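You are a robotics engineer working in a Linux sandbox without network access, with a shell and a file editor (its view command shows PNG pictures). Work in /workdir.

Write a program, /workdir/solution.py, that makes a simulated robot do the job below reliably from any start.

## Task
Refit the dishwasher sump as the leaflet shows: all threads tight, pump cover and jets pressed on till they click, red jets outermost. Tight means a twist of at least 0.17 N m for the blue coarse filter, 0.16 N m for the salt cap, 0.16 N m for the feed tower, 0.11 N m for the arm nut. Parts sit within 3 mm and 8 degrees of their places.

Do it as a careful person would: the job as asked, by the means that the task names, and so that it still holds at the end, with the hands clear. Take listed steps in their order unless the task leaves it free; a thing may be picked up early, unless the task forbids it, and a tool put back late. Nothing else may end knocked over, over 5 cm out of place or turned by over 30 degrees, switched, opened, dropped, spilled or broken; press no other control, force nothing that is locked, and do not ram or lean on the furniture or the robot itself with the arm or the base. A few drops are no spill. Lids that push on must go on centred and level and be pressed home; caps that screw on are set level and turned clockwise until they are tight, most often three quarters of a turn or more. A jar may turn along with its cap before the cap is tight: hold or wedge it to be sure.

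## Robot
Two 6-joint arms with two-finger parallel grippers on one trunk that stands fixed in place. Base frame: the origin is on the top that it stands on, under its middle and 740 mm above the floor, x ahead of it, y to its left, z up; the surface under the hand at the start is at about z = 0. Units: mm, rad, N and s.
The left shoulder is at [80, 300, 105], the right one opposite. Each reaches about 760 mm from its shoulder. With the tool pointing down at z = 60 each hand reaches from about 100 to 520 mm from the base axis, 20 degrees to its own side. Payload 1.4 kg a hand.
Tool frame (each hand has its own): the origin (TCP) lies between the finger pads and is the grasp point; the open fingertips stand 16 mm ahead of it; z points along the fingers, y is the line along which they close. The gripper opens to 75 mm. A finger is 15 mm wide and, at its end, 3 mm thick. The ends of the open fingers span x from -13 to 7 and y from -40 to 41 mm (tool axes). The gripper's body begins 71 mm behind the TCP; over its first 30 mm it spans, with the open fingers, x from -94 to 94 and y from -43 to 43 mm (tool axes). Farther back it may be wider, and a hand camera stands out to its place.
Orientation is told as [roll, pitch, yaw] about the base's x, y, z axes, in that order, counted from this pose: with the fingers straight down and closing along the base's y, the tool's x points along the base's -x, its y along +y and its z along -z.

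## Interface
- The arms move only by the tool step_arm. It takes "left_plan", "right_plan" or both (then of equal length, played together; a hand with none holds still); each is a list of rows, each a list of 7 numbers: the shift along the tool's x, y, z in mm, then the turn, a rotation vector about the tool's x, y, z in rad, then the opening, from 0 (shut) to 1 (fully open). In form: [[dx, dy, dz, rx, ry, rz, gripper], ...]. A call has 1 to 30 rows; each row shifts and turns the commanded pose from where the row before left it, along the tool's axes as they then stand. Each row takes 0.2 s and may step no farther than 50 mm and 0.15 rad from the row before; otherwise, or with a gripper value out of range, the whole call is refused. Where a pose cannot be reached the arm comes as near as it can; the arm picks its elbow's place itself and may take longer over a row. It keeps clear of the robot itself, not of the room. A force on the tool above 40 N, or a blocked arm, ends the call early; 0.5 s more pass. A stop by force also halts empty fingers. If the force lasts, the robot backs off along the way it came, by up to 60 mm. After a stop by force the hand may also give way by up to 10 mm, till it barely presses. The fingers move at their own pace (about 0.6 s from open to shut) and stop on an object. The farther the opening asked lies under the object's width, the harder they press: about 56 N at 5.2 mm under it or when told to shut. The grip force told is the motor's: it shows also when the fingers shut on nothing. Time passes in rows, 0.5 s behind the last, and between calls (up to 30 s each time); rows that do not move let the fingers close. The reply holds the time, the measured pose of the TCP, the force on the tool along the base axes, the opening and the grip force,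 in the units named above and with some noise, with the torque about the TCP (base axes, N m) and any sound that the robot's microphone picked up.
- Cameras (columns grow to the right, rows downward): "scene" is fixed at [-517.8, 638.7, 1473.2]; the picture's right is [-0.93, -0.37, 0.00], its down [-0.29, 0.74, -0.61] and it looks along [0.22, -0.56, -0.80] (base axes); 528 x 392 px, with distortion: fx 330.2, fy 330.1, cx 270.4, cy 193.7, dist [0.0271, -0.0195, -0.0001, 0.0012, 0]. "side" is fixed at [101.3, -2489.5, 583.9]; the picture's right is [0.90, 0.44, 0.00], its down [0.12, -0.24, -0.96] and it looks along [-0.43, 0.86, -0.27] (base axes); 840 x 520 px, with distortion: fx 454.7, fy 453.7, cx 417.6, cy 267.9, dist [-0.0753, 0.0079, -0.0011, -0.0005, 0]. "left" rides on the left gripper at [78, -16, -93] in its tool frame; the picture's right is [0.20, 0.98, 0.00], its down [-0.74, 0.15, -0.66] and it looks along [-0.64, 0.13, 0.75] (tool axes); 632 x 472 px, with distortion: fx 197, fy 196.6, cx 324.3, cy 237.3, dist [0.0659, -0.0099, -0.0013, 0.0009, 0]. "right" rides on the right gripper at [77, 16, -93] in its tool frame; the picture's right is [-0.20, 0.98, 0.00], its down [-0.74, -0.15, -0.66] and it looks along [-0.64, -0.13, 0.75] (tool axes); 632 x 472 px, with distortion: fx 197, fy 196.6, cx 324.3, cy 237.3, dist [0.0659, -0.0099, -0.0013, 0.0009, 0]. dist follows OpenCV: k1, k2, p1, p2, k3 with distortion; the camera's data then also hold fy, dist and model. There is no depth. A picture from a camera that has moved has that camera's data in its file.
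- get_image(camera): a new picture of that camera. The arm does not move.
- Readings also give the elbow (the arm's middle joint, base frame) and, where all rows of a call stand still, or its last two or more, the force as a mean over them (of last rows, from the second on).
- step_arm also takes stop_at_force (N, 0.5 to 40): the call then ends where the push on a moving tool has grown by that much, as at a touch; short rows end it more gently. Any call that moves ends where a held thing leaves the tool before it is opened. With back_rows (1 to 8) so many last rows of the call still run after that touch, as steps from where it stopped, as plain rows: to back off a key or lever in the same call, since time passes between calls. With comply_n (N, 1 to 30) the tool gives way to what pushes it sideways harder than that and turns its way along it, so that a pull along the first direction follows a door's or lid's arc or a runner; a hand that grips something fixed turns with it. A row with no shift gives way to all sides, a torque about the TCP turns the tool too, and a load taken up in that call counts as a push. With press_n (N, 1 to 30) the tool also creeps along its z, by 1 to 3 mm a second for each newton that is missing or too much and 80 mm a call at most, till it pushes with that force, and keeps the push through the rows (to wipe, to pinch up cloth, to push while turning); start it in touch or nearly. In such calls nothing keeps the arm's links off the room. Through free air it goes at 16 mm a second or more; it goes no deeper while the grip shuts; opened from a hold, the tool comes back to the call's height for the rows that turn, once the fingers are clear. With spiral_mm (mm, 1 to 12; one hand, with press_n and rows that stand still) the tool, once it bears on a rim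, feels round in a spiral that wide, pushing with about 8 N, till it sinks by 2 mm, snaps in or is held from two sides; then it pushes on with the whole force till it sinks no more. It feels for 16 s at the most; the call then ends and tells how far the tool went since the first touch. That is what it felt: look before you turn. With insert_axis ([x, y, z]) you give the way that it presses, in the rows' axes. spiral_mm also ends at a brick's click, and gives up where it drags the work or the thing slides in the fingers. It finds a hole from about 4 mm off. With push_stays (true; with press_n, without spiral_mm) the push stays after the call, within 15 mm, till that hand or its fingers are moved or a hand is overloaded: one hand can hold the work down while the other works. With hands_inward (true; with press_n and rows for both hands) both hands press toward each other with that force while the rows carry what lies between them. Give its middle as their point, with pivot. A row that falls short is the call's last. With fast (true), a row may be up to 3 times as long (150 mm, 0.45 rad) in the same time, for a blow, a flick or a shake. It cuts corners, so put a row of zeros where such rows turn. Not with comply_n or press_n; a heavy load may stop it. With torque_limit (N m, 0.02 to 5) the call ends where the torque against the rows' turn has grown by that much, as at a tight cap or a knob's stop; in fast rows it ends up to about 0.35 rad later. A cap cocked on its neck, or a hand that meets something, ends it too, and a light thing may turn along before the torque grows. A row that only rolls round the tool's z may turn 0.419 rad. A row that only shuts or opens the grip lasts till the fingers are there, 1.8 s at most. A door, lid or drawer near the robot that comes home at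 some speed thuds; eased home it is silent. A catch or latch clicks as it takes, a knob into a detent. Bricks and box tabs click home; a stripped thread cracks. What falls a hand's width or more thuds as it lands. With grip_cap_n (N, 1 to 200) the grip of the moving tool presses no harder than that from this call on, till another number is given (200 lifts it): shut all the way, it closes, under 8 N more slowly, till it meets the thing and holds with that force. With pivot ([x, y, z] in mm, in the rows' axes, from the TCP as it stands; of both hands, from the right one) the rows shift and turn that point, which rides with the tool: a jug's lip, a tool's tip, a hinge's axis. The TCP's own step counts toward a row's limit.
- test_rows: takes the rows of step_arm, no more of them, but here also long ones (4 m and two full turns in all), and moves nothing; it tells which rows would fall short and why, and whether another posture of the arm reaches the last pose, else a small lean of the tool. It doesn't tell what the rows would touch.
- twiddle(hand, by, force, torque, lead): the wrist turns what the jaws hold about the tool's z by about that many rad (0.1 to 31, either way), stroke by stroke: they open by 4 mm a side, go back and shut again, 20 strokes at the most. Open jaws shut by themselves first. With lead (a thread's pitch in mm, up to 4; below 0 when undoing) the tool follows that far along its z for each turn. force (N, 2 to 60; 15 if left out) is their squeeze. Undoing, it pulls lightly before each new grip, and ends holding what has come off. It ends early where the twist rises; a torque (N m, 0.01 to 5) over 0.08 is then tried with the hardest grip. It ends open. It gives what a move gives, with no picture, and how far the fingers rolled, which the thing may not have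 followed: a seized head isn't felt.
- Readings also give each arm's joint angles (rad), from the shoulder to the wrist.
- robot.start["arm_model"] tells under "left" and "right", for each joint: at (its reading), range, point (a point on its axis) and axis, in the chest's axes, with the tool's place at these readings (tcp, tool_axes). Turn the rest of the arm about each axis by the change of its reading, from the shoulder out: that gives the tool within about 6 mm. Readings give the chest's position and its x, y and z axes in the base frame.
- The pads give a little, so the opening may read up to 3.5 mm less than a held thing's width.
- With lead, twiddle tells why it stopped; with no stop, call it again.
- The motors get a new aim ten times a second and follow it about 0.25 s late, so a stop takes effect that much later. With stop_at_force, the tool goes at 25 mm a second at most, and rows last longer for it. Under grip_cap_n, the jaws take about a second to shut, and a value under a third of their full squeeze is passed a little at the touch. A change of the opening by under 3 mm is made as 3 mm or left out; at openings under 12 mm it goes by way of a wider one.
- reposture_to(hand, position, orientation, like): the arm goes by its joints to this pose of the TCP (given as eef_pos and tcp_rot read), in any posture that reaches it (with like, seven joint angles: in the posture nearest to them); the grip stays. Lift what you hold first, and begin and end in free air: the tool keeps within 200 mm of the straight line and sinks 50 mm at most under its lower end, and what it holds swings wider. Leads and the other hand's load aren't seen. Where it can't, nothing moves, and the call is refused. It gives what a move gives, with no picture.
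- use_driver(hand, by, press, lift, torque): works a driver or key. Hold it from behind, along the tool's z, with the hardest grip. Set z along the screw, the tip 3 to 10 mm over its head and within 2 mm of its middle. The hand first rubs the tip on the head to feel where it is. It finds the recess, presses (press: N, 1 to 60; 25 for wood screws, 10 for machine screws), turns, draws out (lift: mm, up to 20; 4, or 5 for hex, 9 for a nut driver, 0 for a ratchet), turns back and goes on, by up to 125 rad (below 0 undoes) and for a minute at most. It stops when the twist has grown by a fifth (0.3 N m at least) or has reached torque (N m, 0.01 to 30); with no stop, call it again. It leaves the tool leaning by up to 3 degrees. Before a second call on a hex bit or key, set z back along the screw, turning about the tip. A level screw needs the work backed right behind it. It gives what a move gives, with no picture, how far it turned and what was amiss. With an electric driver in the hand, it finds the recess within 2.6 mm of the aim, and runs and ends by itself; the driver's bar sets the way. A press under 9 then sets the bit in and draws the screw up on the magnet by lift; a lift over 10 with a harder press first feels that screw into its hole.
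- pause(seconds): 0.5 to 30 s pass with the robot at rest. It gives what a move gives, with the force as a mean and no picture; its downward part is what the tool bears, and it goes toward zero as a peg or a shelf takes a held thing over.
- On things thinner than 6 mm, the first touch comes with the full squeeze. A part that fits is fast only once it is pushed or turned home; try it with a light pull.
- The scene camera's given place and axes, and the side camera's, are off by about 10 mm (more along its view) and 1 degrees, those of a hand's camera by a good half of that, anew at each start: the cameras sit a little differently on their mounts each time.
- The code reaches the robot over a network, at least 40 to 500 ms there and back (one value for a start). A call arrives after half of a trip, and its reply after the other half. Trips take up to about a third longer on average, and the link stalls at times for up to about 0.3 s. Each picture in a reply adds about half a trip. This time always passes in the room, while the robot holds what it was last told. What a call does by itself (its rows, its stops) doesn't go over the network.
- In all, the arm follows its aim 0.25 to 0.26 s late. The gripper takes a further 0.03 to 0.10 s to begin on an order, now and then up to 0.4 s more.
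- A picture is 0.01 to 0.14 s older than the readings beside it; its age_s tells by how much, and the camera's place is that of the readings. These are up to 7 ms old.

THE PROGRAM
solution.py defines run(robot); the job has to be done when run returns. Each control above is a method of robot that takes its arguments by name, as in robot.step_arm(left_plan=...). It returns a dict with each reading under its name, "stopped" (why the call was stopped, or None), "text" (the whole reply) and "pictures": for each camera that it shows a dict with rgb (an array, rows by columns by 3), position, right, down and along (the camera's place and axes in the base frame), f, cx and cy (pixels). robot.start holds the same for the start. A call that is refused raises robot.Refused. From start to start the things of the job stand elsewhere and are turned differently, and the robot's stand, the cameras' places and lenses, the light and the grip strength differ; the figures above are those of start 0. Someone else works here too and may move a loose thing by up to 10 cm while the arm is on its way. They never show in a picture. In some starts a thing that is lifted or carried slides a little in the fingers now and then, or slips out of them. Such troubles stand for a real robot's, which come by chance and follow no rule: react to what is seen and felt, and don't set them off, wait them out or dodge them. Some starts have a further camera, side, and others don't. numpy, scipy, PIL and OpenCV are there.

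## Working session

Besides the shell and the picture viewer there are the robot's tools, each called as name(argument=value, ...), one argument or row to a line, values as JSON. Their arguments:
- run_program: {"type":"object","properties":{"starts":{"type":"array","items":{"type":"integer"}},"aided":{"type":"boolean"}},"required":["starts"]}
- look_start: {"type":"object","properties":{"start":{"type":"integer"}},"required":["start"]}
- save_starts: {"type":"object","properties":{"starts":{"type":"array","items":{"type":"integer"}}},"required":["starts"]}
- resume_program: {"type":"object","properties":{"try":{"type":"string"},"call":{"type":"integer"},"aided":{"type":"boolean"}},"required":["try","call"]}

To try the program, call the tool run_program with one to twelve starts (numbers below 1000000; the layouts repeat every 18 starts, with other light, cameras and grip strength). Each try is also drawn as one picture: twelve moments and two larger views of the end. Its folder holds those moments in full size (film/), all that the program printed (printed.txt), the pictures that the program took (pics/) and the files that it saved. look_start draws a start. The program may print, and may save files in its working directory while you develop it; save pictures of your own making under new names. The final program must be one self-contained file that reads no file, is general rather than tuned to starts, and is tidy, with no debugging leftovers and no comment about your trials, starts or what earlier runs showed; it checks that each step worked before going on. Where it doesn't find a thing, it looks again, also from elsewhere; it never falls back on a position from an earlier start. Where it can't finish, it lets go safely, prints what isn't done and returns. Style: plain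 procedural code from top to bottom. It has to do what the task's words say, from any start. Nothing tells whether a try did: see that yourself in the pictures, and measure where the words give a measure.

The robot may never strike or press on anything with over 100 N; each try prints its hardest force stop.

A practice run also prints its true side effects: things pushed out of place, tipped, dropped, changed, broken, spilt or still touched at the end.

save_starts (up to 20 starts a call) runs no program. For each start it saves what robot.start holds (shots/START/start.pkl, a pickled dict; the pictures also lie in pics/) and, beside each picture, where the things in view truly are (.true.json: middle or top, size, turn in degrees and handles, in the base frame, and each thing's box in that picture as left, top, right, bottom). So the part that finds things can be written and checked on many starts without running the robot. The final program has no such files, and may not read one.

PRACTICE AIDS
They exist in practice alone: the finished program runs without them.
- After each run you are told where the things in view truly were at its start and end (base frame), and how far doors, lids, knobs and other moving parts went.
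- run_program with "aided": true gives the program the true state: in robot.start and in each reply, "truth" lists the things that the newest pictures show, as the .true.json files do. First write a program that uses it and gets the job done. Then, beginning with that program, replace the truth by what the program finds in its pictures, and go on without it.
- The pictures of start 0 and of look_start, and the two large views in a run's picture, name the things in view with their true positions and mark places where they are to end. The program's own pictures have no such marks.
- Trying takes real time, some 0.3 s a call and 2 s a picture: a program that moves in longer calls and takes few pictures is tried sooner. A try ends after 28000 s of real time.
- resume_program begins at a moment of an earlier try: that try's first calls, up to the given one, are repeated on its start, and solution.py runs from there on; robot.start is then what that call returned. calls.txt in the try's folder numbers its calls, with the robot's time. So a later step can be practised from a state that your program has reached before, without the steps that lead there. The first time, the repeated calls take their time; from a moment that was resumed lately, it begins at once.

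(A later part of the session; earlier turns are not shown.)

```bash
cd /workdir; cat src/d_robot.py src/e_room.py src/f_motion.py
```

```text
from c_vision import *

# ---------------------------------------------------------------- where the hands truly are

# An arm's errors: base shift and turn, joint offsets, sag under gravity, backlash, tool shift and turn,
# and a rest that changes with posture.
BASE, OFFSET, SAG, BACKLASH, TOOL, REST = [slice(6 * i, 6 * i + 6) for i in range(6)]
ERROR_SPREAD = np.r_[20, 20, 6, .012, .012, .04, [.03] * 3, [.045] * 3, 1e-4, .018, .016, .04, .04, .01, [.001] * 6,
                     [1.5] * 3, [.006] * 3, [.45] * 3, [.0023] * 3]
FRICTION_LAG = np.array([.005, .010, .011, .008, .005, .003])
STIFFNESS = np.array([80., 80, 80, 10, 10, 10])


class Unfinished(Exception):
    """The job cannot go on."""


class Setback(Exception):
    """A step went wrong and has to be begun again."""


def read_pose(reply, hand):
    R = Rotation.from_euler("xyz", reply[hand + "_tcp_rot"]).as_matrix() @ np.diag([-1., 1., -1.])
    return frame(R, reply[hand + "_eef_pos"])


def new_arm(start, hand):
    side = 1 if hand == "left" else -1
    base = np.array([60., 300. * side + start["chest position"][1], 0.])
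    q = joints_for(base, read_pose(start, hand))
    return Record(name=hand, side=side, base=base, q=q, aim=q, aim_checks=2, sense=np.zeros(6), opening=75., width=75.,
                  errors=np.zeros(36), cov=np.diag(ERROR_SPREAD ** 2), seen_q=q, mount=None, grey=(.15, -.05),
                  load=None, held=None, force=np.zeros(3), torque=np.zeros(3))


def take_readings(arm, reply):
    q = joints_for(arm.base, read_pose(reply, arm.name))
    arm.sense = np.where(np.abs(q - arm.q) > .004, np.sign(q - arm.q), arm.sense)
    arm.q, arm.width = q, reply[arm.name + "_gripper_width"]
    arm.force, arm.torque = np.array(reply[arm.name + "_wrist_force"]), np.array(reply[arm.name + "_ft_torque"])


def gravity_levers(arm, q):
    T, points, axes = forward(arm.base, q)
    weight = T[..., :3, 3] - T[..., :3, :3] @ (44, 0, 110)
    return (np.cross(weight[..., None, :] - points, -UP) * axes).sum(-1) / 1000


def joint_errors(arm, q):
    return arm.errors[OFFSET] + arm.errors[SAG] * gravity_levers(arm, q) + arm.errors[BACKLASH] * arm.sense


def end_errors(arm):
    """The base's and the tool's errors as frames."""
    foot = frame(p=arm.base)
    return nudged(foot, arm.errors[BASE]) @ inverse(foot), nudged(np.eye(4), arm.errors[TOOL] + arm.errors[REST])


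def true_pose(arm, q=None):
    q = arm.q if q is None else q
    base, tool = end_errors(arm)
    return base @ forward(arm.base, q + joint_errors(arm, q))[0] @ tool


def joints_to(arm, T):
    """The joint readings at which the tool truly is at T."""
    base, tool = end_errors(arm)
    q = joints_for(arm.base, inverse(base) @ T @ inverse(tool))
    return q - joint_errors(arm, q - arm.errors[OFFSET])


def error_jacobian(arm, point, q):
    """How each error shifts and turns the hand, taken at a point."""
    def twists(axes, through):
        return np.vstack([np.cross(axes, point - through).T, axes.T])

    def rigid(R, origin):
        return np.hstack([np.vstack([R, 0 * R]), twists(R.T, origin)])

    T, points, axes = forward(arm.base, q + joint_errors(arm, q))
    joints, tool = twists(axes, points), rigid(T[:3, :3], T[:3, 3])
    return np.hstack([rigid(np.eye(3), arm.base), joints, joints * gravity_levers(arm, q), joints * arm.sense, tool, tool])


def calibrate_mount(arm, pictures):
    """Finds the camera's place on the hand from the open fingers, which stay sharp in the mean of its pictures."""
    first, pose = pictures[0]
    given = inverse(pose) @ frame(Rotation.from_matrix(np.array([first[k] for k in ("right", "down", "along")]).T).as_matrix(),
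                                  first["position"])
    view = make_view({**first, "rgb": np.mean([p["rgb"] for p, _ in pictures], 0)}, np.eye(4))
    fingers, T0 = finger_wires(75, -arm.side), inverse(given)
    lever = np.eye(6)
    lever[:3, 3:] = np.cross(np.eye(3), -T0[:3, 3]).T
    prior = lever.T @ np.diag(np.r_[[6.] * 3, [.01] * 3] ** -2) @ lever
    best = max((fit([view], fingers, T0, prior, shift=shift, reaches=reaches, seed=seed)
                for seed in range(3) for shift, reaches in ((0, (18, 10, 5, 3)), (30, (12, 6, 3)))), key=lambda f: f.score)
    arm.mount = inverse(best.T)
    return best.score


def locate_view(job, arm, view, learn=True):
    """Sets a view's place from the sump in it, and learns the arm's errors and the sump's drift from that."""
    kept = np.ones(36)
    kept[REST] = np.exp(-norm(arm.q - arm.seen_q) ** 2 / 0.3 ** 2) * 0.9
    arm.errors, arm.seen_q = arm.errors * kept, arm.q
    arm.cov = arm.cov * np.outer(kept, kept) + np.diag((1 - kept ** 2) * ERROR_SPREAD ** 2)
    place_view(arm, view)
    H = -error_jacobian(arm, job.sump[:3, 3], arm.q)
    cov = H @ arm.cov @ H.T + job.drift
    G = error_jacobian(arm, view.T[:3, 3], arm.q)
    doubt = np.sqrt(np.diag(G @ arm.cov @ G.T + job.drift))
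    pixels = view.f[0] * (norm(doubt[3:]) + norm(doubt[:3]) / 250)
    shift, reaches = (40, (14, 8, 4)) if pixels > 25 else (16, (8, 4)) if pixels > 7 else (0, (4,))
    prior = np.linalg.inv(2 * cov)
    found = fit([view], SUMP, job.sump, prior, bodies(job), shift, reaches)
    if found.count < 80 or found.score < 0.45:
        return found
    information = 0.15 * found.information
    share = np.linalg.inv(np.eye(6) + information @ cov)
    pull = share @ (0.15 * (found.information + prior) @ difference(found.T, job.sump))
    arm.errors = arm.errors + arm.cov @ H.T @ pull
    move_sump(job, nudged(job.sump, job.drift @ pull))
    if learn:
        arm.cov = arm.cov - arm.cov @ H.T @ share @ information @ H @ arm.cov
        job.drift = job.drift - job.drift @ share @ information @ job.drift
    place_view(arm, view)
    return found


def move_sump(job, T):
    for part in job.parts:
        if part.seated:
            part.T = T @ inverse(job.sump) @ part.T
    job.sump = T


def allow_drift(job, distance):
    """The sump stands loose on its board, so it may have slid this far."""
    job.drift = job.drift + np.diag([1, 1, 0, 0, 0, 1e-4]) * distance ** 2


def place_view(arm, view):
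    view.arm, view.q, view.tool = arm, arm.q, true_pose(arm)
    view.T, view.blockers = view.tool @ arm.mount, [(gripper_solids(arm.width), view.tool)]


def bodies(job, without=None):
    """Shapes and poses of the parts whose places are known."""
    return [(part.shape, part.T) for part in job.parts if part.T is not None and part is not without]


def find_sump(views, places):
    """Tries places for the sump against all views and fits the best; None where it is not seen."""
    def merit(view, T):
        P, tangent = visible_edges(view, SUMP, T, pixels=5.)
        return len(P) * max(best_shift(view, *edge_geometry(view, T, P, tangent)[:2], 24)[1] - 0.25, 0) if len(P) > 50 else 0

    merits = np.array([[merit(view, T) for view in views] for T in places])
    tries = []
    for i in np.argsort(-merits.sum(1))[:3]:
        for k in np.argsort(-merits[i])[:2]:
            view = views[k]
            found = fit([view], SUMP, places[i], [40, 40, 15, .06, .06, .08], shift=30, reaches=(14, 8, 4))
            tries.append(((found.score - 0.35) * found.count, found, view))
    _, found, view = max(tries, key=lambda t: t[0])
    if found.score < 0.45 or found.count < 80:
        return None
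    level = swung(found.T, view.T[:3, 3], turn_vector(places[0][:3, :3] @ found.T[:3, :3].T))
    return shifted(level, -level[2, 3] * UP)
from d_robot import *

# ---------------------------------------------------------------- keeping clear

BOARD = box((-190, -420, -5), (106, 420, BOARD_TOP))
PEG = stud(14, BOARD_TOP, 21, -147, 235)
LEAFLET = hull([(x, y, z) for y in (-275, 275) for x, z in ((135, 0), (300, 265), (400, 265), (400, 0))])
TOWEL = box((-190, -700, 0), (130, -505, 85))
POSTS = [stud(60, 0, 60), stud(30, 0, 900), stud(55, 0, 150, 60, 300), stud(55, 0, 150, 60, -300)]


def fixtures(job):
    return [(SUMP, job.sump), ([BOARD, PEG, LEAFLET, TOWEL], job.board), (POSTS, np.eye(4))]


def solid_distance(solid, P):
    """A lower bound on the distance of points from a solid whose hollows are filled; below 0 inside."""
    if solid.kind == "hull":
        return (P @ solid.planes[:, :3].T + solid.planes[:, 3]).max(-1)
    r, z = np.hypot(P[:, 0] - solid.at[0], P[:, 1] - solid.at[1]), P[:, 2]
    return np.min([np.maximum(r - max(r0, r1), np.maximum(z0 - z, z - z1))
                   for (r0, z0), (r1, z1) in zip(solid.profile, solid.profile[1:]) if z1 > z0], 0)


def clearance(P, radii, obstacles, floor=True):
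    """For each set of balls, its least distance from the obstacles, told up to 25 mm."""
    flat, radii = P.reshape(-1, 3), np.broadcast_to(radii, P.shape[:-1]).ravel()
    least = np.minimum(flat[:, 2] - radii, 25) if floor else np.full(len(flat), 25.)
    order = np.argsort(flat[:, 1])
    across, margin = flat[order, 1], 25 + radii.max(initial=0)
    for shape, T in obstacles:
        for solid in shape:
            corners = apply(T, outline_points([solid]))
            low, high = corners.min(0) - margin, corners.max(0) + margin
            near = order[np.searchsorted(across, low[1]):np.searchsorted(across, high[1])]
            near = near[((flat[near] > low) & (flat[near] < high)).all(1)]
            distance = solid_distance(solid, (flat[near] - T[:3, 3]) @ T[:3, :3])
            least[near] = np.minimum(least[near], distance - radii[near])
    return least.reshape(P.shape[:-1]).min(-1)


def outline_points(shape, count=12):
    """Points whose convex hull is about that of the shape."""
    ring = turns(2, np.arange(count) * 2 * np.pi / count)[:, :, 0]
    return np.vstack([s.points if s.kind == "hull" else
                      np.vstack([s.at + r * ring + z * UP for r, z in s.profile if r > 0]) for s in shape])


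def hand_balls(arm, width):
    """Balls, in the tool frame, that stand for the fingers, the gripper's body, the camera and the wrist."""
    balls = []
    for z, back, thick in [(15.5, -5, 2.6), (9, -9, 3.6), (2, -15, 4.8), (-6, -21, 6), (-15, -29, 7.5), (-27, -41, 13),
                           (-40, -54, 18.5), (-54, -70, 24.5)]:
        for x in np.linspace(7.5, back, 2 + int((7.5 - back) / 16)):
            balls += [(x, side * (width / 2 + y), z, 0.02 * (15.5 - z)) for side in (1, -1) for y in (0, thick)]
    half = max(43, width / 2 + 25) - 8
    balls += [(x, y, -71 if x < -50 else -68, 11) for x in np.linspace(-86, 0, 6) for y in np.linspace(-half, half, 5)]
    balls += [(x, -16 * arm.side + y, z, 13) for x, z in ((85, -85), (65, -104), (92, -106), (35, -115)) for y in (-13, 13)]
    balls += [(-44, 0, z, 40) for z in (-105, -140, -175, -210)]
    balls = np.array(balls)
    return balls[:, :3], balls[:, 3]


def self_clearance(arm, q, T):
    """Distance of the hand from its own upper arm and foot, the trunk, the other arm at rest and the beam that carries both."""
    balls = np.array([(10, 25, 3, 13), (10, -25, 3, 13), (82, -16 * arm.side, -130, 18), (-44, 0, -130, 40), (-44, 0, -215, 40)]
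                     + [(x, y, -64, 17) for x in (-85, -2) for y in (-53, 53)])
    P, points = apply(T, balls[:, :3]), forward(arm.base, q)[1]
    least = norm(np.maximum(np.abs(P) - (45, 402, 55), 0))
    other = arm.base - 600 * arm.side * EY
    for a, b, radius in ((points[..., 1:2, :], points[..., 2:3, :], 47), (arm.base, arm.base + 64 * UP, 59),
                         (0 * UP, 900 * UP, 20), (other, other + 380 * UP, 72)):
        t = (((P - a) * (b - a)).sum(-1) / ((b - a) ** 2).sum(-1)).clip(0, 1)
        least = np.minimum(least, norm(P - a - t[..., None] * (b - a)) - radius)
    return (least - balls[:, 3]).min(-1)


def ease(arm, T):
    """How far tool poses are from the arm's limits, in rad; below 0 where it cannot take them."""
    q = joints_to(arm, T)
    return np.minimum(joint_room(q), 0.03 + self_clearance(arm, q, T) / 100)
from e_room import *

# ---------------------------------------------------------------- moving


def listen(job, reply):
    job.clicks += len(re.findall(r"heard:.*(snap|click)", reply["text"]))
    return reply


def send(job, arm, aims, **options):
    """Plays commanded joint angles as rows, and returns the last reply."""
    for first in range(0, len(aims), 30):
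        chunk = np.vstack([arm.aim, aims[first:first + 30]])
        poses = forward(arm.base, chunk)[0]
        steps = inverse(poses[:-1]) @ poses[1:]
        rows = np.c_[steps[:, :3, 3], turn_vector(steps[:, :3, :3]), np.full(len(steps), arm.opening / 75)]
        reply = listen(job, job.robot.step_arm(**{arm.name + "_plan": rows.round(6).tolist()}, **options))
        take_readings(arm, reply)
        arm.aim = chunk[-1]
        reply["short"] = "out of reach" in reply["text"]
        if "on the row's line" in reply["text"]:
            along = in_steps(arm, chunk, 2)
            arm.aim = along[norm(along - arm.q).argmin()]
        elif reply["stopped"] or reply["short"]:
            arm.aim, arm.aim_checks = arm.q, 0
        if reply["stopped"] or reply["short"]:
            break
    if arm.load:
        arm.load.T = true_pose(arm) @ arm.held
        if arm.opening == 0 and (arm.width < 3 or "left the tool" in reply["text"]):
            raise Setback("it slipped out of the fingers")
    return reply


def in_steps(arm, qs, pace):
    """Cuts a path of joint angles into rows of about even length."""
    fine = np.vstack([np.linspace(a, b, 12)[:-1] for a, b in zip(qs, qs[1:])] + [qs[-1]])
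    poses = forward(arm.base, fine)[0]
    steps = inverse(poses[:-1]) @ poses[1:]
    effort = np.r_[0, np.cumsum(np.maximum(norm(steps[:, :3, 3]), 350 * norm(turn_vector(steps[:, :3, :3]))) + 1e-6)]
    at = np.linspace(0, effort[-1], int(effort[-1] / pace) + 2)
    return np.stack([np.interp(at, effort, fine[:, j]) for j in range(6)], 1)


def follow(job, arm, qs, pace=36, down=None, **options):
    """Moves through joint readings, leading each joint by its friction lag.

    With down, the hand is in touch and bears down with that many newtons. In free air, the miss at the end
    corrects what is taken to be the commanded pose.
    """
    path = in_steps(arm, [arm.q, *np.clip(qs, JOINT_LOW + 0.02, JOINT_HIGH - 0.02)], pace)
    aims = path[1:] + FRICTION_LAG * np.tanh(np.diff(path, axis=0) * min(len(path) - 1, 4) / 0.005)
    if down:
        T, points, axes = forward(arm.base, path[1:])
        levers = apply(T, [arm.held[:3, 3] if arm.load else 14 * UP]) - points
        aims = aims - np.cross(axes, levers)[..., 2] * down / 1000 / STIFFNESS
    aims = np.vstack([in_steps(arm, [a, b], 46)[1:] for a, b in zip([arm.aim, *aims], aims)])
    reply = send(job, arm, aims, **options)
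    if down is None and not (reply["stopped"] or reply["short"]):
        arm.aim_checks += 1
        arm.aim = arm.aim + (arm.q - path[-1]).clip(-.06, .06) * max(1 / arm.aim_checks, 0.35)
    return reply


def line(arm, A, B):
    """Joint readings along the straight way between two tool poses."""
    d = difference(B, A)
    count = int(max(norm(d[:3]) / 15, norm(d[3:]) / 0.08)) + 1
    return list(joints_to(arm, np.array([nudged(A, d * (i + 1) / count) for i in range(count)])))


def glide(job, arm, T, pace=20, down=None):
    return follow(job, arm, line(arm, true_pose(arm), T), pace, down)


def settle(job, arm, T, point, tolerance, tries=4):
    """Corrects the pose until a point of the tool frame is within the tolerance, sideways, of where T has it."""
    for _ in range(tries):
        now = true_pose(arm)
        miss = (apply(now, point) - apply(T, point)) * (1, 1, 0.4)
        if norm(miss) < tolerance and norm(difference(now, T)[3:]) < 0.03:
            break
        glide(job, arm, T)


def set_grip(job, arm, opening):
    arm.opening = float(np.clip(opening, 0, 75))
    send(job, arm, [arm.aim] * 2)


def take_picture(job, arm):
    return listen(job, job.robot.get_image(camera=arm.name))["pictures"][arm.name]


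def look(job, arm):
    """A picture from a hand, placed by the sump; if that isn't where it was, it is sought further out."""
    view, drift = make_view(take_picture(job, arm), np.eye(4)), job.drift
    for slide in (0, 6, 25):
        allow_drift(job, slide)
        found = locate_view(job, arm, view)
        note(job, "    sump", slide, found.count, found.score, difference(job.sump, job.board)[[0, 1, 5]] * (1, 1, 57.3))
        if found.count < 140 or found.score >= 0.45:
            return view
    job.drift = drift
    T = find_sump([view], [shifted(job.sump, (x, y, 0)) for x in range(-90, 91, 45) for y in range(-90, 91, 45)])
    if T is not None and norm((T - job.sump)[:3, 3]) > 15:
        move_sump(job, T)
        allow_drift(job, 20)
        locate_view(job, arm, view)
    return view


def polar_pose(arm, bearing, radius, height, pitch):
    """A pose round the arm's base; bearings, in degrees, count away from the other arm."""
    heading = np.radians(bearing) * arm.side
    return tool_frame(arm.base + (radius * np.cos(heading), radius * np.sin(heading), height), heading, np.radians(pitch))


SURVEY = [(0, 280, 240, 20), (-40, 280, 240, 20), (-65, 200, 185, 5), (-15, 160, 175, 5), (40, 160, 175, 5), (45, 280, 240, 20)]


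def survey(job):
    """Looks over the bench with both hands, and from that learns their cameras' places and their errors."""
    shots = []
    for arm in job.arms.values():
        for place in SURVEY:
            follow(job, arm, [joints_to(arm, polar_pose(arm, *place))])
            shots.append((arm, arm.q, arm.sense, take_picture(job, arm)))
        calibrate_mount(arm, [(picture, forward(arm.base, q)[0]) for a, q, _, picture in shots if a is arm])
    views = [make_view(picture, np.eye(4)) for *_, picture in shots]

    def at_shot(i):
        arm, arm.q, arm.sense, _ = shots[i]
        return arm

    for i, view in enumerate(views):
        place_view(at_shot(i), view)
    job.sump = job.board = find_sump(views, [frame(p=(x, y, 0)) for x in (350, 410) for y in range(-160, 361, 40)])
    if job.sump is None:
        raise Unfinished("the sump was not found")
    for i in sorted(range(len(views)), key=lambda i: -len(visible_edges(views[i], SUMP, job.sump)[0])):
        locate_view(job, at_shot(i), views[i])
    for i, view in enumerate(views):
        locate_view(job, at_shot(i), view, learn=False)
        view.slopes = None
    return views
```

```bash
cd /workdir; cat src/g_finding.py
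```

```text
from f_motion import *

# ---------------------------------------------------------------- finding loose parts

# Name, shape, colour, brightness against the bench, and the tilts in degrees at which the part rests.
PARTS = [("flat sieve", "sieve", "grey", (-.8, .1), (0, 180)),
         ("salt strainer", "strainer", "grey", (-.35, .9), (0, 90, 180)),
         ("impeller", "impeller", "grey", (-.3, .9), (0, 113)),
         ("fine filter", "fine filter", "grey", (-.7, .15), (0, 90)),
         ("pump cover", "pump cover", "grey", (-.1, .9), (0, 90, 180)),
         ("salt cap", "salt cap", "grey", (-1.5, -.3), (0, 90, 180)),
         ("coarse filter", "coarse filter", "blue", (-2, 2), (0, 82, 180)),
         ("feed tower", "tower", "grey", (-.6, .4), (0, 91)),
         ("bearing ring", "ring", "yellow", (-2, 2), (0,)),
         ("spray arm", "spray arm", "grey", (-.5, .5), (0, 180)),
         ("arm nut", "nut", "grey", (-1.5, -.25), (0, 90, 180))]
PARTS += [(colour + " jet", "jet", colour, (-2, 2), (0, 90, 134, 180)) for colour in ("green", "red") for _ in range(2)]
SURE = 0.5


def skin_points(shape, count):
    """Points spread evenly over the surface of a shape's first solid, with their normals."""
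    profile = shape[0].profile
    steps = np.diff(profile, axis=0)
    ends = np.r_[0, np.cumsum(norm(steps) * (profile[1:, 0] + profile[:-1, 0]))]
    at = (np.arange(count) + 0.5) / count * ends[-1]
    r, z = [np.interp(at, ends, c)[:, None] for c in profile.T]
    out, step = turns(2, 2.39996 * np.arange(count))[:, :, 0], unit(steps)[np.searchsorted(ends, at) - 1]
    return r * out + z * UP, step[:, 1:] * out - step[:, :1] * UP


def new_part(name, kind, colour, shade, tilts):
    shape = SHAPES[kind]
    outline = outline_points(shape, 24)
    wings = [np.linspace(a, b, 8) * 0.95 for s in shape if s.kind == "hull" for a, b in s.edges if norm(b - a) > 50]
    skin = np.vstack([skin_points(shape, 12 if wings else 48)[0], *wings])
    middle = UP * outline[:, 2].max() / 2
    return Record(name=name, kind=kind, shape=shape, colour=colour, shade=shade, tilts=np.radians(tilts), outline=outline,
                  skin=skin, middle=middle, size=norm(outline - middle).max(), T=None, score=0., places=[],
                  seated=False, fast=False, failed=[], nipple=0., turned=0., firm=0, checked=False, idle=[0.06], presses=0)


def colour_features(view):
    """Yellowness, greenness and brightness of each pixel."""
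    red, green, blue = np.moveaxis(np.log(cv2.GaussianBlur(view.rgb.astype(np.float32), (0, 0), 0.7) + 12), -1, 0)
    return np.stack([(red + green) / 2 - blue, green - red, (red + green + blue) / 3], -1)


def sample(picture, uv):
    return picture[uv[..., 1].round().astype(int).clip(0, picture.shape[0] - 1),
                   uv[..., 0].round().astype(int).clip(0, picture.shape[1] - 1)].astype(float)


def shown(view, P, others=()):
    seen = in_picture(view, project(view, P))
    seen[seen] = unhidden(P[seen], view.T[:3, 3], [*view.blockers, *others])
    return seen


def learn_grey(job, arm, views):
    """Takes the sump's steel plate as what grey looks like to this hand's camera."""
    plate = apply(job.sump, [(x, y, PLATE_TOP) for x in range(-80, 81, 10) for y in range(-120, 121, 10)])
    seen = [sample(colour_features(v), project(v, plate[shown(v, plate)])) for v in views if v.arm is arm]
    if sum(map(len, seen)) > 50:
        arm.grey = np.median(np.vstack(seen), 0)[:2]


def colour_map(view, colour):
    """How much each pixel, from 0 to 1, has a colour."""
    if view.colours is None:
        features = colour_features(view)
        yellow, green = np.moveaxis(features[..., :2] - view.arm.grey, -1, 0)
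        evidence = {"grey": np.minimum.reduce([(0.2 - yellow) / 0.16, (yellow + 0.4) / 0.2, (0.3 - abs(green + 0.03)) / 0.2]),
                    "blue": (-0.42 - yellow) / 0.25, "red": (-0.52 - green) / 0.3,
                    "green": np.minimum(green - 0.22, yellow + 0.25) / 0.2,
                    "yellow": np.minimum((yellow - 0.66) / 0.2, (green + 0.42) / 0.2)}
        hidden = np.pad(np.zeros(np.subtract(yellow.shape, 2), np.uint8), 1, constant_values=1)
        for solid in view.blockers[0][0]:
            corners = project(view, apply(view.tool, solid.points))
            cv2.fillConvexPoly(hidden, cv2.convexHull(corners[corners[:, 0] > -999].astype(np.int32)), 1)
        view.colours = {k: np.where(hidden, 0.3, (e + 0.5).clip(0, 1)).astype(np.float16) for k, e in evidence.items()}
        view.colours["brightness"] = features[..., 2].astype(np.float16)
    return view.colours[colour]


def ground(job, P):
    """Height of what lies under points: the bench, the board, its peg or the sump's plate."""
    x, y, _ = np.moveaxis(apply(inverse(job.board), P), -1, 0)
    return np.select([(abs(apply(inverse(job.sump), P)[..., :2]) < (91, 139)).all(-1), np.hypot(x - PEG.at[0], y - PEG.at[1]) < 15,
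                      (abs(x + 42) < 148) & (abs(y) < 420)], [PLATE_TOP, 21., BOARD_TOP], 0.)


def rested(job, part, T):
    """The poses raised or lowered until the part touches the ground."""
    P = apply(T, part.outline)
    return shifted(T, (ground(job, P) - P[..., 2]).max(-1)[..., None] * UP)


def resting_turns(part):
    """Ways that a part may be turned: resting on level ground, or leaning on the board's edge."""
    if part.kind == "spray arm":
        return np.vstack([turns(2, np.arange(30) * np.pi / 30) @ turns(0, tilt) for tilt in part.tilts])
    count = 24 if part.kind == "tower" else 12
    return np.vstack([turns(2, np.arange(n) * 2 * np.pi / n) @ turns(1, tilt)
                      for tilt, n in [(t, count if np.sin(t) > 0.1 else 1) for t in part.tilts] + [(0.38, 4)]])


def silhouette(view, part, T):
    """Points on a part, and points that show just outside its outline, in its frame."""
    eye = apply(inverse(T), view.T[:3, 3])
    sight = unit(part.middle - eye)
    across = unit(np.cross(sight, (0.48, 0.6, 0.64)))
    ring = turns(2, np.arange(16) * np.pi / 8)[:, :2, 0] @ (across, np.cross(sight, across))
    offsets = part.outline - eye
    corners = part.outline[((offsets / (offsets @ sight)[:, None].clip(20)) @ ring.T).argmax(0)]
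    outside = corners + max(3.5, 2.5 * norm(eye) / view.f[0]) * ring
    return part.skin, np.vstack([outside + (np.roll(outside, 1, 0) - outside) * t for t in (0, .33, .67)])


def colour_contrast(view, part, T, poses):
    """For poses near T, how much more of the part's colour lies inside its outline than round it."""
    inside, outside = [sample(colour_map(view, part.colour), project(view, apply(poses, P))) for P in silhouette(view, part, T)]
    return inside.mean(-1) - outside.mean(-1)


def climb(job, view, part, T, steps, rng):
    """Slides and turns a resting pose to where the colour contrast is highest."""
    for step in steps:
        moves = rng.standard_normal((100, 3)) * step
        moves[0] = 0
        R, middle = turns(2, moves[:, 2] / max(part.size, 40) / 1.5), apply(T, part.middle)
        poses = frame(R @ T[:3, :3], middle + moves * (1, 1, 0) + R @ (T[:3, 3] - middle))
        contrast = colour_contrast(view, part, T, poses)
        T = along_sight(job, view, part, poses[contrast.argmax()])
    return contrast.max(), T


def well_known(job, without):
    return [(p.shape, p.T) for p in job.parts if p is not without and p.T is not None and p.score > SURE]


def mounted(job, without):
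    """The sump and what sits on it."""
    return [(SUMP, job.sump)] + [(p.shape, p.T) for p in job.parts if p.seated and p is not without]


def colour_spots(job, views, part, near, within):
    """Places on the bench where the views agree on a patch of the part's colour, the plainest first."""
    middle, half = (job.board[:2, 3] - (60, -60), (270, 580)) if near is None else (near[:2], within)
    X, Y = np.meshgrid(*[np.arange(a - 24, b + 24, 4.) for a, b in zip(middle - half, middle + half)], indexing="ij")
    P = np.stack([X.ravel(), Y.ravel(), 0 * X.ravel()], 1)
    P[:, 2], size = ground(job, P) + min(part.middle[2], 21), min(part.size, 30)
    weights = np.array([shown(v, P, well_known(job, part)) / norm(P - v.T[:3, 3]) ** 3 for v in views])
    top = (weights * [sample(colour_map(v, part.colour), project(v, P)) for v in views]).sum(0) / (weights.sum(0) + 1e-12)
    patch = cv2.GaussianBlur(top.reshape(X.shape), (0, 0), size / 8) - cv2.GaussianBlur(top.reshape(X.shape), (0, 0), size / 3)
    peaks = ((patch >= cv2.dilate(patch, np.ones((7, 7)))) & (patch > 0.04)).ravel()
    x, y, _ = apply(inverse(job.board), P).T
    peaks &= (np.abs(P[:, :2] - middle) < half).all(1) & ((x < 150) | (abs(y) > 230))
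    return P[peaks][np.argsort(-patch.ravel()[peaks])]


def along_sight(job, view, part, T):
    """The pose moved along the line of sight until the part rests on the ground."""
    sight = apply(T, part.middle) - view.T[:3, 3]
    return shifted(T, sight * (rested(job, part, T) - T)[2, 3] / min(sight[2], -0.4 * norm(sight)))


def belief(T, point, spread, axes=np.eye(3)):
    """Information matrix for a pose whose deviations are given at a point of it, along and about some axes."""
    lever = np.kron(np.eye(2), axes.T)
    lever[:3, 3:] = axes.T @ np.cross(np.eye(3), T[:3, :3] @ point).T
    return lever.T @ np.diag(np.asarray(spread, float) ** -2) @ lever


def shading_match(view, part, T):
    """Correlation of the picture's brightness with the light that the sky would cast on the part."""
    P, normals = skin_points(part.shape, 500)
    P, normals = apply(T, P + 0.1 * normals), normals @ T[:3, :3].T
    seen = shown(view, P, [(part.shape, T)])
    P, normals = P[seen], normals[seen]
    sky = np.vstack([UP, unit(turns(2, np.arange(6) * np.pi / 3) @ (1, 0, 0.8))])
    light = np.log(1 + sum(unhidden(P, T[:3, 3] + 1000 * d, [(part.shape, T)]) * (normals @ d).clip(0) for d in sky))
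    brightness = sample(colour_map(view, "brightness"), project(view, P))
    if len(P) < 20:
        return 0.
    return np.cov(light, brightness)[0, 1] / np.hypot(light.std() * brightness.std(), 0.02)


def rating(view, part, T, others=()):
    """How well a fitted part matches a view in edges, colour and shading; about 0.6 where it is right."""
    P, tangent = visible_edges(view, part.shape, T, others)
    if len(P) < 12:
        return 0.
    offset, weight = nearest_edges(edge_profiles(view, *edge_geometry(view, T, P, tangent)[:2], 1.5), 1.5)
    edges = np.mean(np.sqrt(weight) * np.exp(-0.5 * (offset / 0.75) ** 2))
    richness = len(P) * norm(view.T[:3, 3] - T[:3, 3]) / (2 * min(part.size, 60) * view.f[0])
    inside, outside = [np.median(sample(colour_map(view, "brightness"), project(view, apply(T, points))))
                       for points in silhouette(view, part, T)]
    odd = max(part.shade[0] - inside + outside, inside - outside - part.shade[1], 0)
    shading = 0.6 if part.colour == "blue" else shading_match(view, part, T)
    return (edges * min(richness, 2.5) ** 0.2 * min(0.45 + 0.65 * colour_contrast(view, part, T, T), 1)
            * max(1 - odd, 0.5) * (0.75 + 0.33 * shading))


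def height_doubt(view, point):
    """By how much, in mm, the height at which a view shows a point may be off."""
    h = error_jacobian(view.arm, point, view.q)[2]
    return float(np.sqrt(h @ view.arm.cov @ h))


def learn_height(job, view, part, T):
    """Corrects an arm's errors by how far a resting part seems to float, and returns the part's pose after that."""
    arm, J = view.arm, error_jacobian(view.arm, T[:3, 3], view.q)
    gain = arm.cov @ J[2] / (J[2] @ arm.cov @ J[2] + 2.5 ** 2)
    change = gain * (rested(job, part, T) - T)[2, 3]
    arm.errors, arm.cov = arm.errors + change, arm.cov - np.outer(gain, J[2] @ arm.cov)
    return nudged(T, J @ change)


def fit_resting(job, views, part, T, others, seed):
    """Fits a part that lies on the ground; on level ground it takes a tilt at which the part can rest."""
    reaches = (10, 5, 3) if part.size > 50 else (6, 3)
    doubt = height_doubt(views[0], T[:3, 3])
    T = fit(views, part.shape, T, belief(T, part.middle, [6 + doubt] * 3 + [.2] * 3), others, 4 * (seed % 2), reaches, seed=seed).T
    tilt = angle_between(T[:3, 2], UP)
    rest = part.tilts[np.abs(part.tilts - tilt).argmin()]
    level = np.ptp(ground(job, apply(T, part.outline) + 9 * np.array([EX, -EX, EY, -EY])[:, None])) == 0
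    snug = abs(rest - tilt) < (0.35 if level else 0.12) or np.hypot(*(T[:2, 3] - apply(job.board, PEG.at)[:2])) < 10
    if snug:
        T = swung(T, apply(T, part.middle), unit(np.cross(UP, T[:3, 2])) * (rest - tilt))
    spread = [4 + doubt, 4 + doubt, doubt + (1 if level else 5)] + [.015 if snug else .1] * 2 + [.1]
    found = fit(views, part.shape, along_sight(job, views[0], part, T), belief(T, part.middle, spread), others, reaches=(3,), start=T)
    singly = [fit([v], part.shape, found.T, [1] * 3 + [.004] * 3, others, reaches=(3,)).T if views[1:] else found.T for v in views]
    found.score = np.mean([rating(v, part, T, others) for v, T in zip(views, singly)]) * (1 if snug else 0.8 if level else 0.95)
    return found


def seek(job, views, part, near=None, within=0, fits=3):
    """Poses at which the views show a part, the likeliest first. Views of one place are fitted together."""
    others = mounted(job, part) + [([BOARD], job.board)]
    Rs, rng, found = resting_turns(part), np.random.default_rng(0), []
    step = min(4 + part.size / 3, 22)
    spots = [spot for spot in colour_spots(job, views, part, near, within) if not taken(job, part, spot[None], 4)]
    for spot in spots[:16]:
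        around = spot + min(part.size, 70) * np.array([EX, -EX, EY, -EY, UP / 2, 0 * UP])
        worth = [shown(v, around, others[:1]).mean() ** 3 / norm(v.T[:3, 3] - spot) for v in views]
        showing = [views[i] for i in np.argsort(worth)[::-1][:1 if near is None else 2] if worth[i] > 0.4 * max(worth)]
        if not showing:
            continue
        guesses = [climb(job, showing[0], part, T, [step], rng) for T in rested(job, part, frame(Rs, spot - Rs @ part.middle))]
        guesses = guesses[:1] + sorted(guesses[1:], key=lambda g: -g[0])[:2 * fits]
        guesses = [climb(job, showing[0], part, T, [step, step / 2, step / 4], rng) for _, T in guesses]
        guesses = guesses[:1] + sorted(guesses[1:], key=lambda g: -g[0])[:fits]
        found += [(fit_resting(job, showing, part, T, others, 1), showing) for contrast, T in guesses if contrast > 0.3]
    if near is not None and part.T is not None and norm(apply(part.T, part.middle) - near) < 10:
        found += [(fit_resting(job, views, part, part.T, others, seed), views) for seed in (0, 1)]
    found.sort(key=lambda f: -f[0].score)
    again = [fit_resting(job, showing, part, f.T, others, seed) for f, showing in found[:3] for seed in (2, 3)]
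    found = sorted([f for f, _ in found] + again, key=lambda f: -f.score)
    return [f for f in found if not taken(job, part, apply(f.T, part.skin), 0)]


def taken(job, part, points, margin):
    """Whether the towel, an arm's foot, or another part that was seen well, is where the points are."""
    known = well_known(job, part) + [([TOWEL], job.board), (POSTS, np.eye(4))]
    return np.mean(clearance(points[:, None], 0, known, floor=False) < margin) > 0.3


def find_parts(job, views, parts):
    """Finds the parts, those that are easiest to tell first, and notes where else each might be."""
    for part in parts:
        part.T, part.score = None, 0.
    found = {}
    for part in sorted(parts, key=lambda p: (-p.size * (p.kind != "fine filter") - 12 * (p.kind == "jet"))):
        earlier = [f for f in found.get(part.name, []) if not taken(job, part, apply(f.T, part.skin), 3)]
        found[part.name] = earlier or seek(job, views, part, fits=6 if part.size > 50 else 3)
        part.places = [apply(f.T, part.middle) for f in found[part.name]]
        if part.places:
            part.T, part.score = found[part.name][0].T, found[part.name][0].score
```

```bash
cd /workdir; cat src/h_planning.py src/j_job.py
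```

```text
from g_finding import *

# ---------------------------------------------------------------- choosing grasps and ways

# Points of the pads, in the tool frame, that a part's axis may pass through.
DEEP, TIP, CORNER = (-1.4, 0, 5), (1, 0, 11), (3.2, 0, 12.3)
TIP_CORNERS = np.array([(7.5, 0, 15.5), (-5, 0, 15.5)])
# Where a part is taken: half width, height of the lowest fingertip, place along the part, pad, greatest lean, cost.
GRIPS = {
    "sieve": [(29.8, 4.5, 0, TIP, 50, 0)],
    "strainer": [(18.2, 15.2, 0, TIP, 60, 0), (18.2, 6, 0, TIP, 180, .2)],
    "impeller": [(7, 15, 0, TIP, 115, 0)],
    "fine filter": [(23.1, 22, 0, DEEP, 180, 0), (23.1, 29, 0, TIP, 70, .2)],
    "pump cover": [(25.7, 10, 0, DEEP, 180, 0), (25.7, 19, 0, TIP, 60, .3)],
    "salt cap": [(26.5, 9, 0, DEEP, 180, 0), (26.5, 17, 0, TIP, 60, .3)],
    "coarse filter": [(25.2, 41, 0, TIP, 180, 0)],
    "tower": [(17.1, 50, 0, DEEP, 135, 0), (8.1, 70, 0, TIP, 135, 2)],
    "ring": [(16.2, 1.3, 0, CORNER, 50, 0)],
    "spray arm": [(23.1, 3, 0, TIP, 50, 0)] + [(16.3, 3, x, TIP, 50, .8) for x in (-45, 45)]
                 + [(13.7, 3, x, TIP, 50, 2) for x in (-96, 96)],
    "nut": [(15.3, 5, 0, TIP, 180, 0)],
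    "jet": [(7.9, 3.8, 0, TIP, 180, 0), (7.9, 4.8, 0, CORNER, 180, .3)],
}
SPINS = frame(turns(2, np.arange(24) * np.pi / 12))
BARRED = 1e3
# A part's place on the sump, the height of its foot there, that of the rim that it has to find,
# and the height at which it comes to bear before it is pressed or screwed down.
SEATS = {
    "sieve": (FILTER_SEAT, PLATE_TOP, 49.6, PLATE_TOP), "strainer": (SALT_SEAT, PLATE_TOP, 47.8, PLATE_TOP),
    "impeller": (PUMP_SEAT, PLATE_TOP, 52.5, PLATE_TOP), "fine filter": (FILTER_SEAT, PLATE_TOP, 50.5, PLATE_TOP),
    "pump cover": (PUMP_SEAT, PLATE_TOP, 61.8, 40), "salt cap": (SALT_SEAT, 35, 59.7, 44),
    "coarse filter": (FILTER_SEAT, 37, 76.8, 43), "tower": (TOWER_SEAT, 35, 47.5, 44),
    "ring": (TOWER_SEAT, 97.2, 138.8, 97.2), "spray arm": (TOWER_SEAT, 106, 138.8, 106), "nut": (TOWER_SEAT, 125, 138.8, 137),
}
# The twist, in N m, at which a thread is tight, and its pitch.
THREADS = {"salt cap": (0.16, 3), "coarse filter": (0.17, 6), "tower": (0.16, 3), "nut": (0.11, 2)}
SNAPS = ("pump cover", "jet")
# The height of a jet's foot on the spray arm, and the angle by which that arm tips on its bearing.
JET_FOOT, PLAY = 16., 0.06
SUPPORTS = {"ring": "tower", "spray arm": "tower", "nut": "spray arm", "jet": "spray arm"}


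def part_of(job, kind):
    return next(part for part in job.parts if part.kind == kind)


def seat_of(job, part):
    """Where a part belongs, going by what it sits on."""
    if part.kind == "jet":
        T = apply(part_of(job, "spray arm").T, (part.nipple, 0, JET_FOOT))
        return Record(T=frame(p=T), rim=T[2] + 8.6, bearing=T[2] + 2.5)
    at, foot, rim, bearing = SEATS[part.kind]
    centre = apply(job.sump, (*at, 0))
    if part.kind in SUPPORTS:
        under = part_of(job, SUPPORTS[part.kind]).T
        centre = apply(under, (rim - under[2, 3]) * UP)
    return Record(T=frame(p=(*centre[:2], foot)), rim=rim, bearing=bearing)


def grasps_of(part, arm):
    """The ways to hold a part: the tool's frames in the part's, the widths and the costs."""
    grasps = []
    for half, tip, along, pad, most, cost in GRIPS[part.kind]:
        for lean in np.radians([a for a in np.arange(-175, 181, 5) if abs(a) <= most and (abs(a) < 60 or a % 10 == 0)]):
            height = tip + max(3.5, ((TIP_CORNERS - pad) @ (np.sin(lean), 0, np.cos(lean))).max())
            grasps.append((tool_frame((along, 0, height), 0, lean), pad, 2 * half, cost))
    if part.kind in ("jet", "fine filter", "coarse filter"):
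        grasps += [(frame(turns(0, side * np.pi / 2), part.middle), (x, 0, 11), 2 * part.middle[2], 2)
                   for side in (1, -1) for x in (-2, 1, 4)]
    G, pads, widths, costs = map(np.array, zip(*grasps))
    G = shifted(G, -(G[:, :3, :3] @ pads[..., None])[..., 0])
    balls, radii = hand_balls(arm, 40)
    clear = clearance(apply(G, balls[radii > 5]), radii[radii > 5], [(part.shape, np.eye(4))], floor=False) > 5
    return G[clear], widths[clear], costs[clear]


def backed_off(T, distance):
    """Tool poses drawn back, half upward and half along the fingers."""
    return shifted(T, distance * unit(UP - T[..., :3, 2]))


def rest_pose(arm):
    return polar_pose(arm, *SURVEY[-1])


def surroundings(job, arm, without=None):
    """Everything that a hand has to keep clear of; the other hand is at rest."""
    other = rest_pose(next(a for a in job.arms.values() if a is not arm))
    return fixtures(job) + bodies(job, without) + [([box((-110, -60, -230), (110, 60, 20))], other)]


def strain(arm, T):
    """The cost of tool poses for the arm's limits."""
    room = ease(arm, T)
    return np.where(room > 0.03, 2 * np.clip(1 - room / 0.35, 0, 1) ** 2 + 60 * (0.08 - room).clip(0), BARRED)


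def pose_costs(job, arm, part, T, width, raised):
    """The cost of tool poses at a part, and of the raised ones from which they are reached."""
    costs = np.where((T[..., 2, 2] < 0.2) & (abs(T[..., 2, 1]) < 0.6), 0., BARRED)
    balls, radii = hand_balls(arm, width)
    free = costs < BARRED
    costs[free] = np.where((T[free][:, 2, :3] @ balls.T + T[free][:, 2, 3:] - radii).min(1) > 0.5, 0, BARRED)
    for poses in (T, raised):
        free = costs < BARRED
        costs[free] = np.maximum(costs[free], strain(arm, poses[free]))
    free = costs < BARRED
    if free.any():
        room = clearance(apply(T[free], balls), radii, surroundings(job, arm, part))
        wrist = np.abs(joints_to(arm, T[free])[:, 4:])
        costs[free] += np.where(room > 0.5, 1.5 * np.clip(1 - room / 3.5, 0, 1) ** 2, BARRED) + 0.1 * (wrist ** 2).sum(1)
    return costs


def level_spun(part, T):
    """A part's poses with all the turns about its axis that look alike."""
    if part.kind == "spray arm":
        return T[..., None, :, :] @ SPINS[::12]
    axis = T[..., :3, 2]
    side = unit(np.cross(UP, axis) + 1e-3 * EY)
    side = unit(side - axis * (side * axis).sum(-1, keepdims=True))
    return frame(np.stack([np.cross(side, axis), side, axis], -1), T[..., :3, 3])[..., None, :, :] @ SPINS


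def resting_costs(job, arm, part, places, G, widths):
    """Tool poses and costs for taking or leaving a part at places with grasps G, at the best turn for each."""
    poses, costs = np.zeros((len(places), len(G), 4, 4)), np.zeros((len(places), len(G)))
    for width, first in [(width, first) for width in set(widths) for first in range(0, len(places), 12)]:
        T = level_spun(part, places[first:first + 12])[:, None] @ G[None, widths == width, None]
        each = pose_costs(job, arm, part, T, min(width, 75), backed_off(T, 40))
        poses[first:first + 12, widths == width] = np.take_along_axis(T, each.argmin(-1)[..., None, None, None], 2)[:, :, 0]
        costs[first:first + 12, widths == width] = each.min(-1)
    return poses, costs


def seat_costs(job, arm, part, G, width):
    """For each grasp: the part's pose on its seat at the best turn, the cost, and the range of turn round it."""
    seat = seat_of(job, part)
    poses = frame(job.sump[:3, :3], seat.T[:3, 3]) @ SPINS
    T = poses[None] @ G[:, None]
    costs = pose_costs(job, arm, part, T, min(width + 9, 75), shifted(T, max(seat.rim + 12 - seat.T[2, 3], 35) * UP))
    costs += 0.6 * (np.arccos(-G[:, None, 2, 2].clip(-1, 1)) / 0.9) ** 2
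    if part.kind == "spray arm":
        costs += 1.5 * np.abs(SPINS[:, 0, 0]) ** 0.5
    span = np.zeros(costs.shape)
    if part.kind in THREADS:
        for k in range(1, 5):
            span += (span == k - 1) & (np.maximum(np.roll(costs, k, 1), np.roll(costs, -k, 1)) < np.minimum(costs + 1.5, BARRED))
        costs += np.array([BARRED, 4, 1.2, 0.3, 0])[span.astype(int)]
    best = costs.argmin(1)
    return poses[best], costs.min(1), span[np.arange(len(G)), best] * np.pi / 12


def free_places(job, part):
    """Resting poses on level ground, clear of other things, where a part can be put down to be taken anew."""
    spots = apply(job.board, [(x, y, 0) for x in range(-230, 80, 20) for y in range(-470, 481, 20)])
    reach = 20 if part.kind == "spray arm" else min(part.size, 40) + 8
    ring = reach * np.vstack([0 * UP, SPINS[::3, :3, 0]])
    under = ground(job, spots[:, None] + ring)
    spots[:, 2] = under[:, 0]
    obstacles = fixtures(job) + bodies(job, part)
    spots = spots[(np.ptp(under, axis=1) == 0) & (under[:, 0] <= BOARD_TOP) & (spots[:, 0] > 165)]
    spots = spots[clearance(spots[:, None] + 2 * ring + 14 * UP, 0, obstacles, floor=False) > 2]
    chosen = [spots[norm(spots - apply(part.T, part.middle)).argmin()]]
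    while len(chosen) < 14:
        chosen.append(spots[norm(spots[:, None] - chosen).min(1).argmax()])
    tilts = [t for t in part.tilts if t < 3 and t <= angle_between(part.T[:3, 2], UP) + 0.3]
    Rs = np.vstack([SPINS[:12 if part.kind == "spray arm" else 1, :3, :3] if t == 0 else SPINS[::3, :3, :3] @ turns(1, t)
                    for t in tilts])
    places = rested(job, part, frame(Rs, np.array(chosen)[:, None] - Rs @ part.middle).reshape(-1, 4, 4))
    outlines = apply(places, np.vstack([part.outline[::5], part.skin]))
    level = np.ptp(ground(job, outlines[:, None] + 8 * SPINS[::6, None, :3, 0]), axis=(1, 2)) == 0
    return places[level & (clearance(outlines + 12 * UP, 0, obstacles, floor=False) > 8)]


def plan(job, part, gap):
    """The first move of the cheapest way to bring a part to its seat, putting it down in between where needed."""
    arms = list(job.arms.values())
    G, widths, own = grasps_of(part, arms[0])
    own = own + 2.5
    picks, costs = map(np.vstack, zip(*[resting_costs(job, arm, part, part.T[None], G, widths + 2 * gap) for arm in arms]))
    for k, T in part.failed:
        costs[k] += 2 * np.exp(-norm((picks[k] - T)[:, :3, :3].reshape(-1, 9)) ** 2 / 0.1)
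    direct = np.array([seat_costs(job, arm, part, G, widths[0])[1] for arm in arms])
    onward, targets = direct, np.full(direct.shape, -1)
    if (costs + own + direct).min() > 6.5:
        places = free_places(job, part)
        stops = np.stack([resting_costs(job, arm, part, places, G, widths + 14)[1] for arm in arms], 1)
        stops += (0.5 * (places[:, 2, 2] < 0.9) + norm(places[:, :3, 3] - part.T[:3, 3]) / 1000)[:, None, None]
        for _ in range(4 * bool(len(places))):
            through = stops + (stops + own + onward).min((1, 2))[:, None, None]
            targets, onward = np.where(through.min(0) < direct, through.argmin(0), -1), np.minimum(through.min(0), direct)
    total = costs + own + onward
    k, g = np.unravel_index(total.argmin(), total.shape)
    if total[k, g] < BARRED:
        return Record(arm=arms[k], hand=k, pick=picks[k, g], width=widths[g], opening=min(widths[g] + 2 * gap, 75),
                      place=places[targets[k, g]] if targets[k, g] >= 0 else None, cost=total[k, g], G=G[g])


def look_poses(job, arm, part, point):
    """Two tool poses from which the hand's camera sees a place well and from different sides, and their cost."""
    bearing = np.arctan2(*(point - arm.base)[1::-1])
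    roll, pitch, x, z = [a.ravel() for a in np.meshgrid(np.radians([-100, -70, -35, 0, 35, 70, 100]), np.radians(range(-25, 66, 15)),
                                                        (0, 30, 60), (55, 85, 125, 180))]
    T = tool_frame(point, bearing + roll, pitch)
    T = shifted(T, -T[:, :3, 0] * x[:, None] - T[:, :3, 2] * z[:, None])
    camera = T @ arm.mount
    sight = camera[:, :3, 3] - point
    off_axis = np.arccos(-(unit(sight) * camera[:, :3, 2]).sum(1)) + np.arctan2(min(part.size, 55) + 18, norm(sight))
    costs = (strain(arm, T) + abs(norm(sight) - 130 - part.size) / 70 + 3 * (unit(sight)[:, 2] - 0.85) ** 2 + 0.15 * roll ** 2
             + 10 * (off_axis - 0.78).clip(0))
    balls, radii = hand_balls(arm, 75)
    free = np.flatnonzero(costs < BARRED)
    free = free[clearance(apply(T[free], balls), radii, surroundings(job, arm) + [([stud(60, -20, 25)], frame(p=point))]) > 15]
    around, blockers = point + 12 * np.array([EX, -EX, EY, -EY, 0 * UP]), fixtures(job) + bodies(job, part)
    free = free[np.argsort(costs[free])[:60]]
    for i in free:
        costs[i] += 3 * np.mean(~unhidden(around, point + sight[i], blockers))
    if not len(free):
        return [], BARRED
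    first = free[costs[free].argmin()]
    apart = norm(unit(sight[free]) - unit(sight[first]))
    second = free[(costs[free] + 8 * (0.35 - apart).clip(0) + 0.3 * abs(roll[free] - roll[first])).argmin()]
    return [T[first], T[second]], costs[first] + costs[second]


def way_to(job, arm, T, caution=1):
    """Joint readings along a short way to a pose that keeps the hand, and what it holds, clear of everything."""
    goal, t = joints_to(arm, T), np.linspace(0, 1, 21)[:, None]
    bumps = np.array([(0, -lift, fold, lift * level - fold * level, 0, 0)
                      for lift in (0, .07, .15, .25, .4, .6) for fold in (0, .2, .45, -.25) for level in (0, 1)])
    paths = []
    for wait in (0, 0.2):
        share = np.clip((t - wait) / (1 - 2 * wait), 0, 1)
        paths += list(arm.q + share * (goal - arm.q) + bumps[:, None] * np.minimum(1, 5 * np.minimum(t, 1 - t)))
    paths = np.array(paths)
    paths = paths.clip(np.minimum(JOINT_LOW + 0.04, goal), np.maximum(JOINT_HIGH - 0.04, goal))
    poses = true_pose(arm, paths)
    balls, radii = hand_balls(arm, max(arm.opening, arm.width))
    if arm.load is not None:
        load = apply(arm.held, np.vstack([arm.load.outline[::4], arm.load.skin]))
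        balls, radii = np.vstack([balls, load]), np.r_[radii, np.zeros(len(load))]
    costs = norm(np.diff(poses[..., :3, 3], axis=1)).sum(1) / 100
    for room, enough in ((clearance(apply(poses, balls), radii, surroundings(job, arm, arm.load)), 20),
                         (self_clearance(arm, paths, poses), 14 * caution)):
        wanted = np.minimum(enough, np.minimum(room[:, :1] + 60 * caution * t.T, room[:, -1:] + 60 * caution * (1 - t.T)))
        costs += ((wanted - room).clip(0) ** 2).max(1) / 15
    return paths[costs.argmin(), 1:]
from i_handling import *

# ---------------------------------------------------------------- the job


def install(job, part):
    note(job, "PART", part.name)
    job.clicks, upset = 0, False
    for _ in range(14):
        if clicked(job, part):
            part.T, part.seated, part.fast = seat_of(job, part).T, True, True
        if part.seated and part.fast:
            return
        try:
            if upset:
                see_sump(job)
            upset = False
            (fasten if part.seated else bring)(job, part)
        except Setback as setback:
            print(part.name + ":", setback)
            note(job, "SETBACK", part.name, setback)
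            recover(job)
            upset = True
    raise Unfinished("the " + part.name + " could not be fitted")


def find_all(job):
    views = survey(job)
    for arm in job.arms.values():
        learn_grey(job, arm, views)
    find_parts(job, views, job.parts)


def fit_all(job):
    spray_arm, jets = part_of(job, "spray arm"), [part for part in job.parts if part.kind == "jet"]
    for part in job.parts:
        job.robot.keep(job)  # DEV
        if part.kind == "jet" and not part.seated:
            spray_arm.fast = abs(skew(job, spray_arm)) < 0.2
            install(job, spray_arm)
            free = [x for x in NIPPLES if (abs(x) > 100) == (part.colour == "red") and x not in [j.nipple for j in jets if j.seated]]
            part.nipple = min(free, key=lambda x: apply(spray_arm.T, x * EX)[1])
        install(job, part)
    job.robot.keep(job)  # DEV
    spray_arm.fast = False
    install(job, spray_arm)


def park(job):
    recover(job)
    for arm in job.arms.values():
        arm.opening = 75
        follow(job, arm, way_to(job, arm, rest_pose(arm)) if job.sump is not None else [joints_to(arm, rest_pose(arm))])


def run(robot):
    job = Record(robot=robot, arms={hand: new_arm(robot.start, hand) for hand in ("left", "right")},
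                 parts=[new_part(*entry) for entry in PARTS], sump=None, board=None, drift=np.zeros((6, 6)), clicks=0, origin=None)
    job = robot.resumed(job)  # DEV
    try:
        if job.sump is None: find_all(job)  # DEV
        # FINAL find_all(job)
        fit_all(job)
        print("The sump is refitted.")
    except Exception as trouble:
        note(job, "TRACE", __import__("traceback").format_exc())
        print("Stopped:", trouble)
        print("Not done:", ", ".join(part.name for part in job.parts if not (part.seated and part.fast)))
    try:
        park(job)
    except (Setback, robot.Refused) as trouble:
        print("The hands are not parked:", trouble)
```

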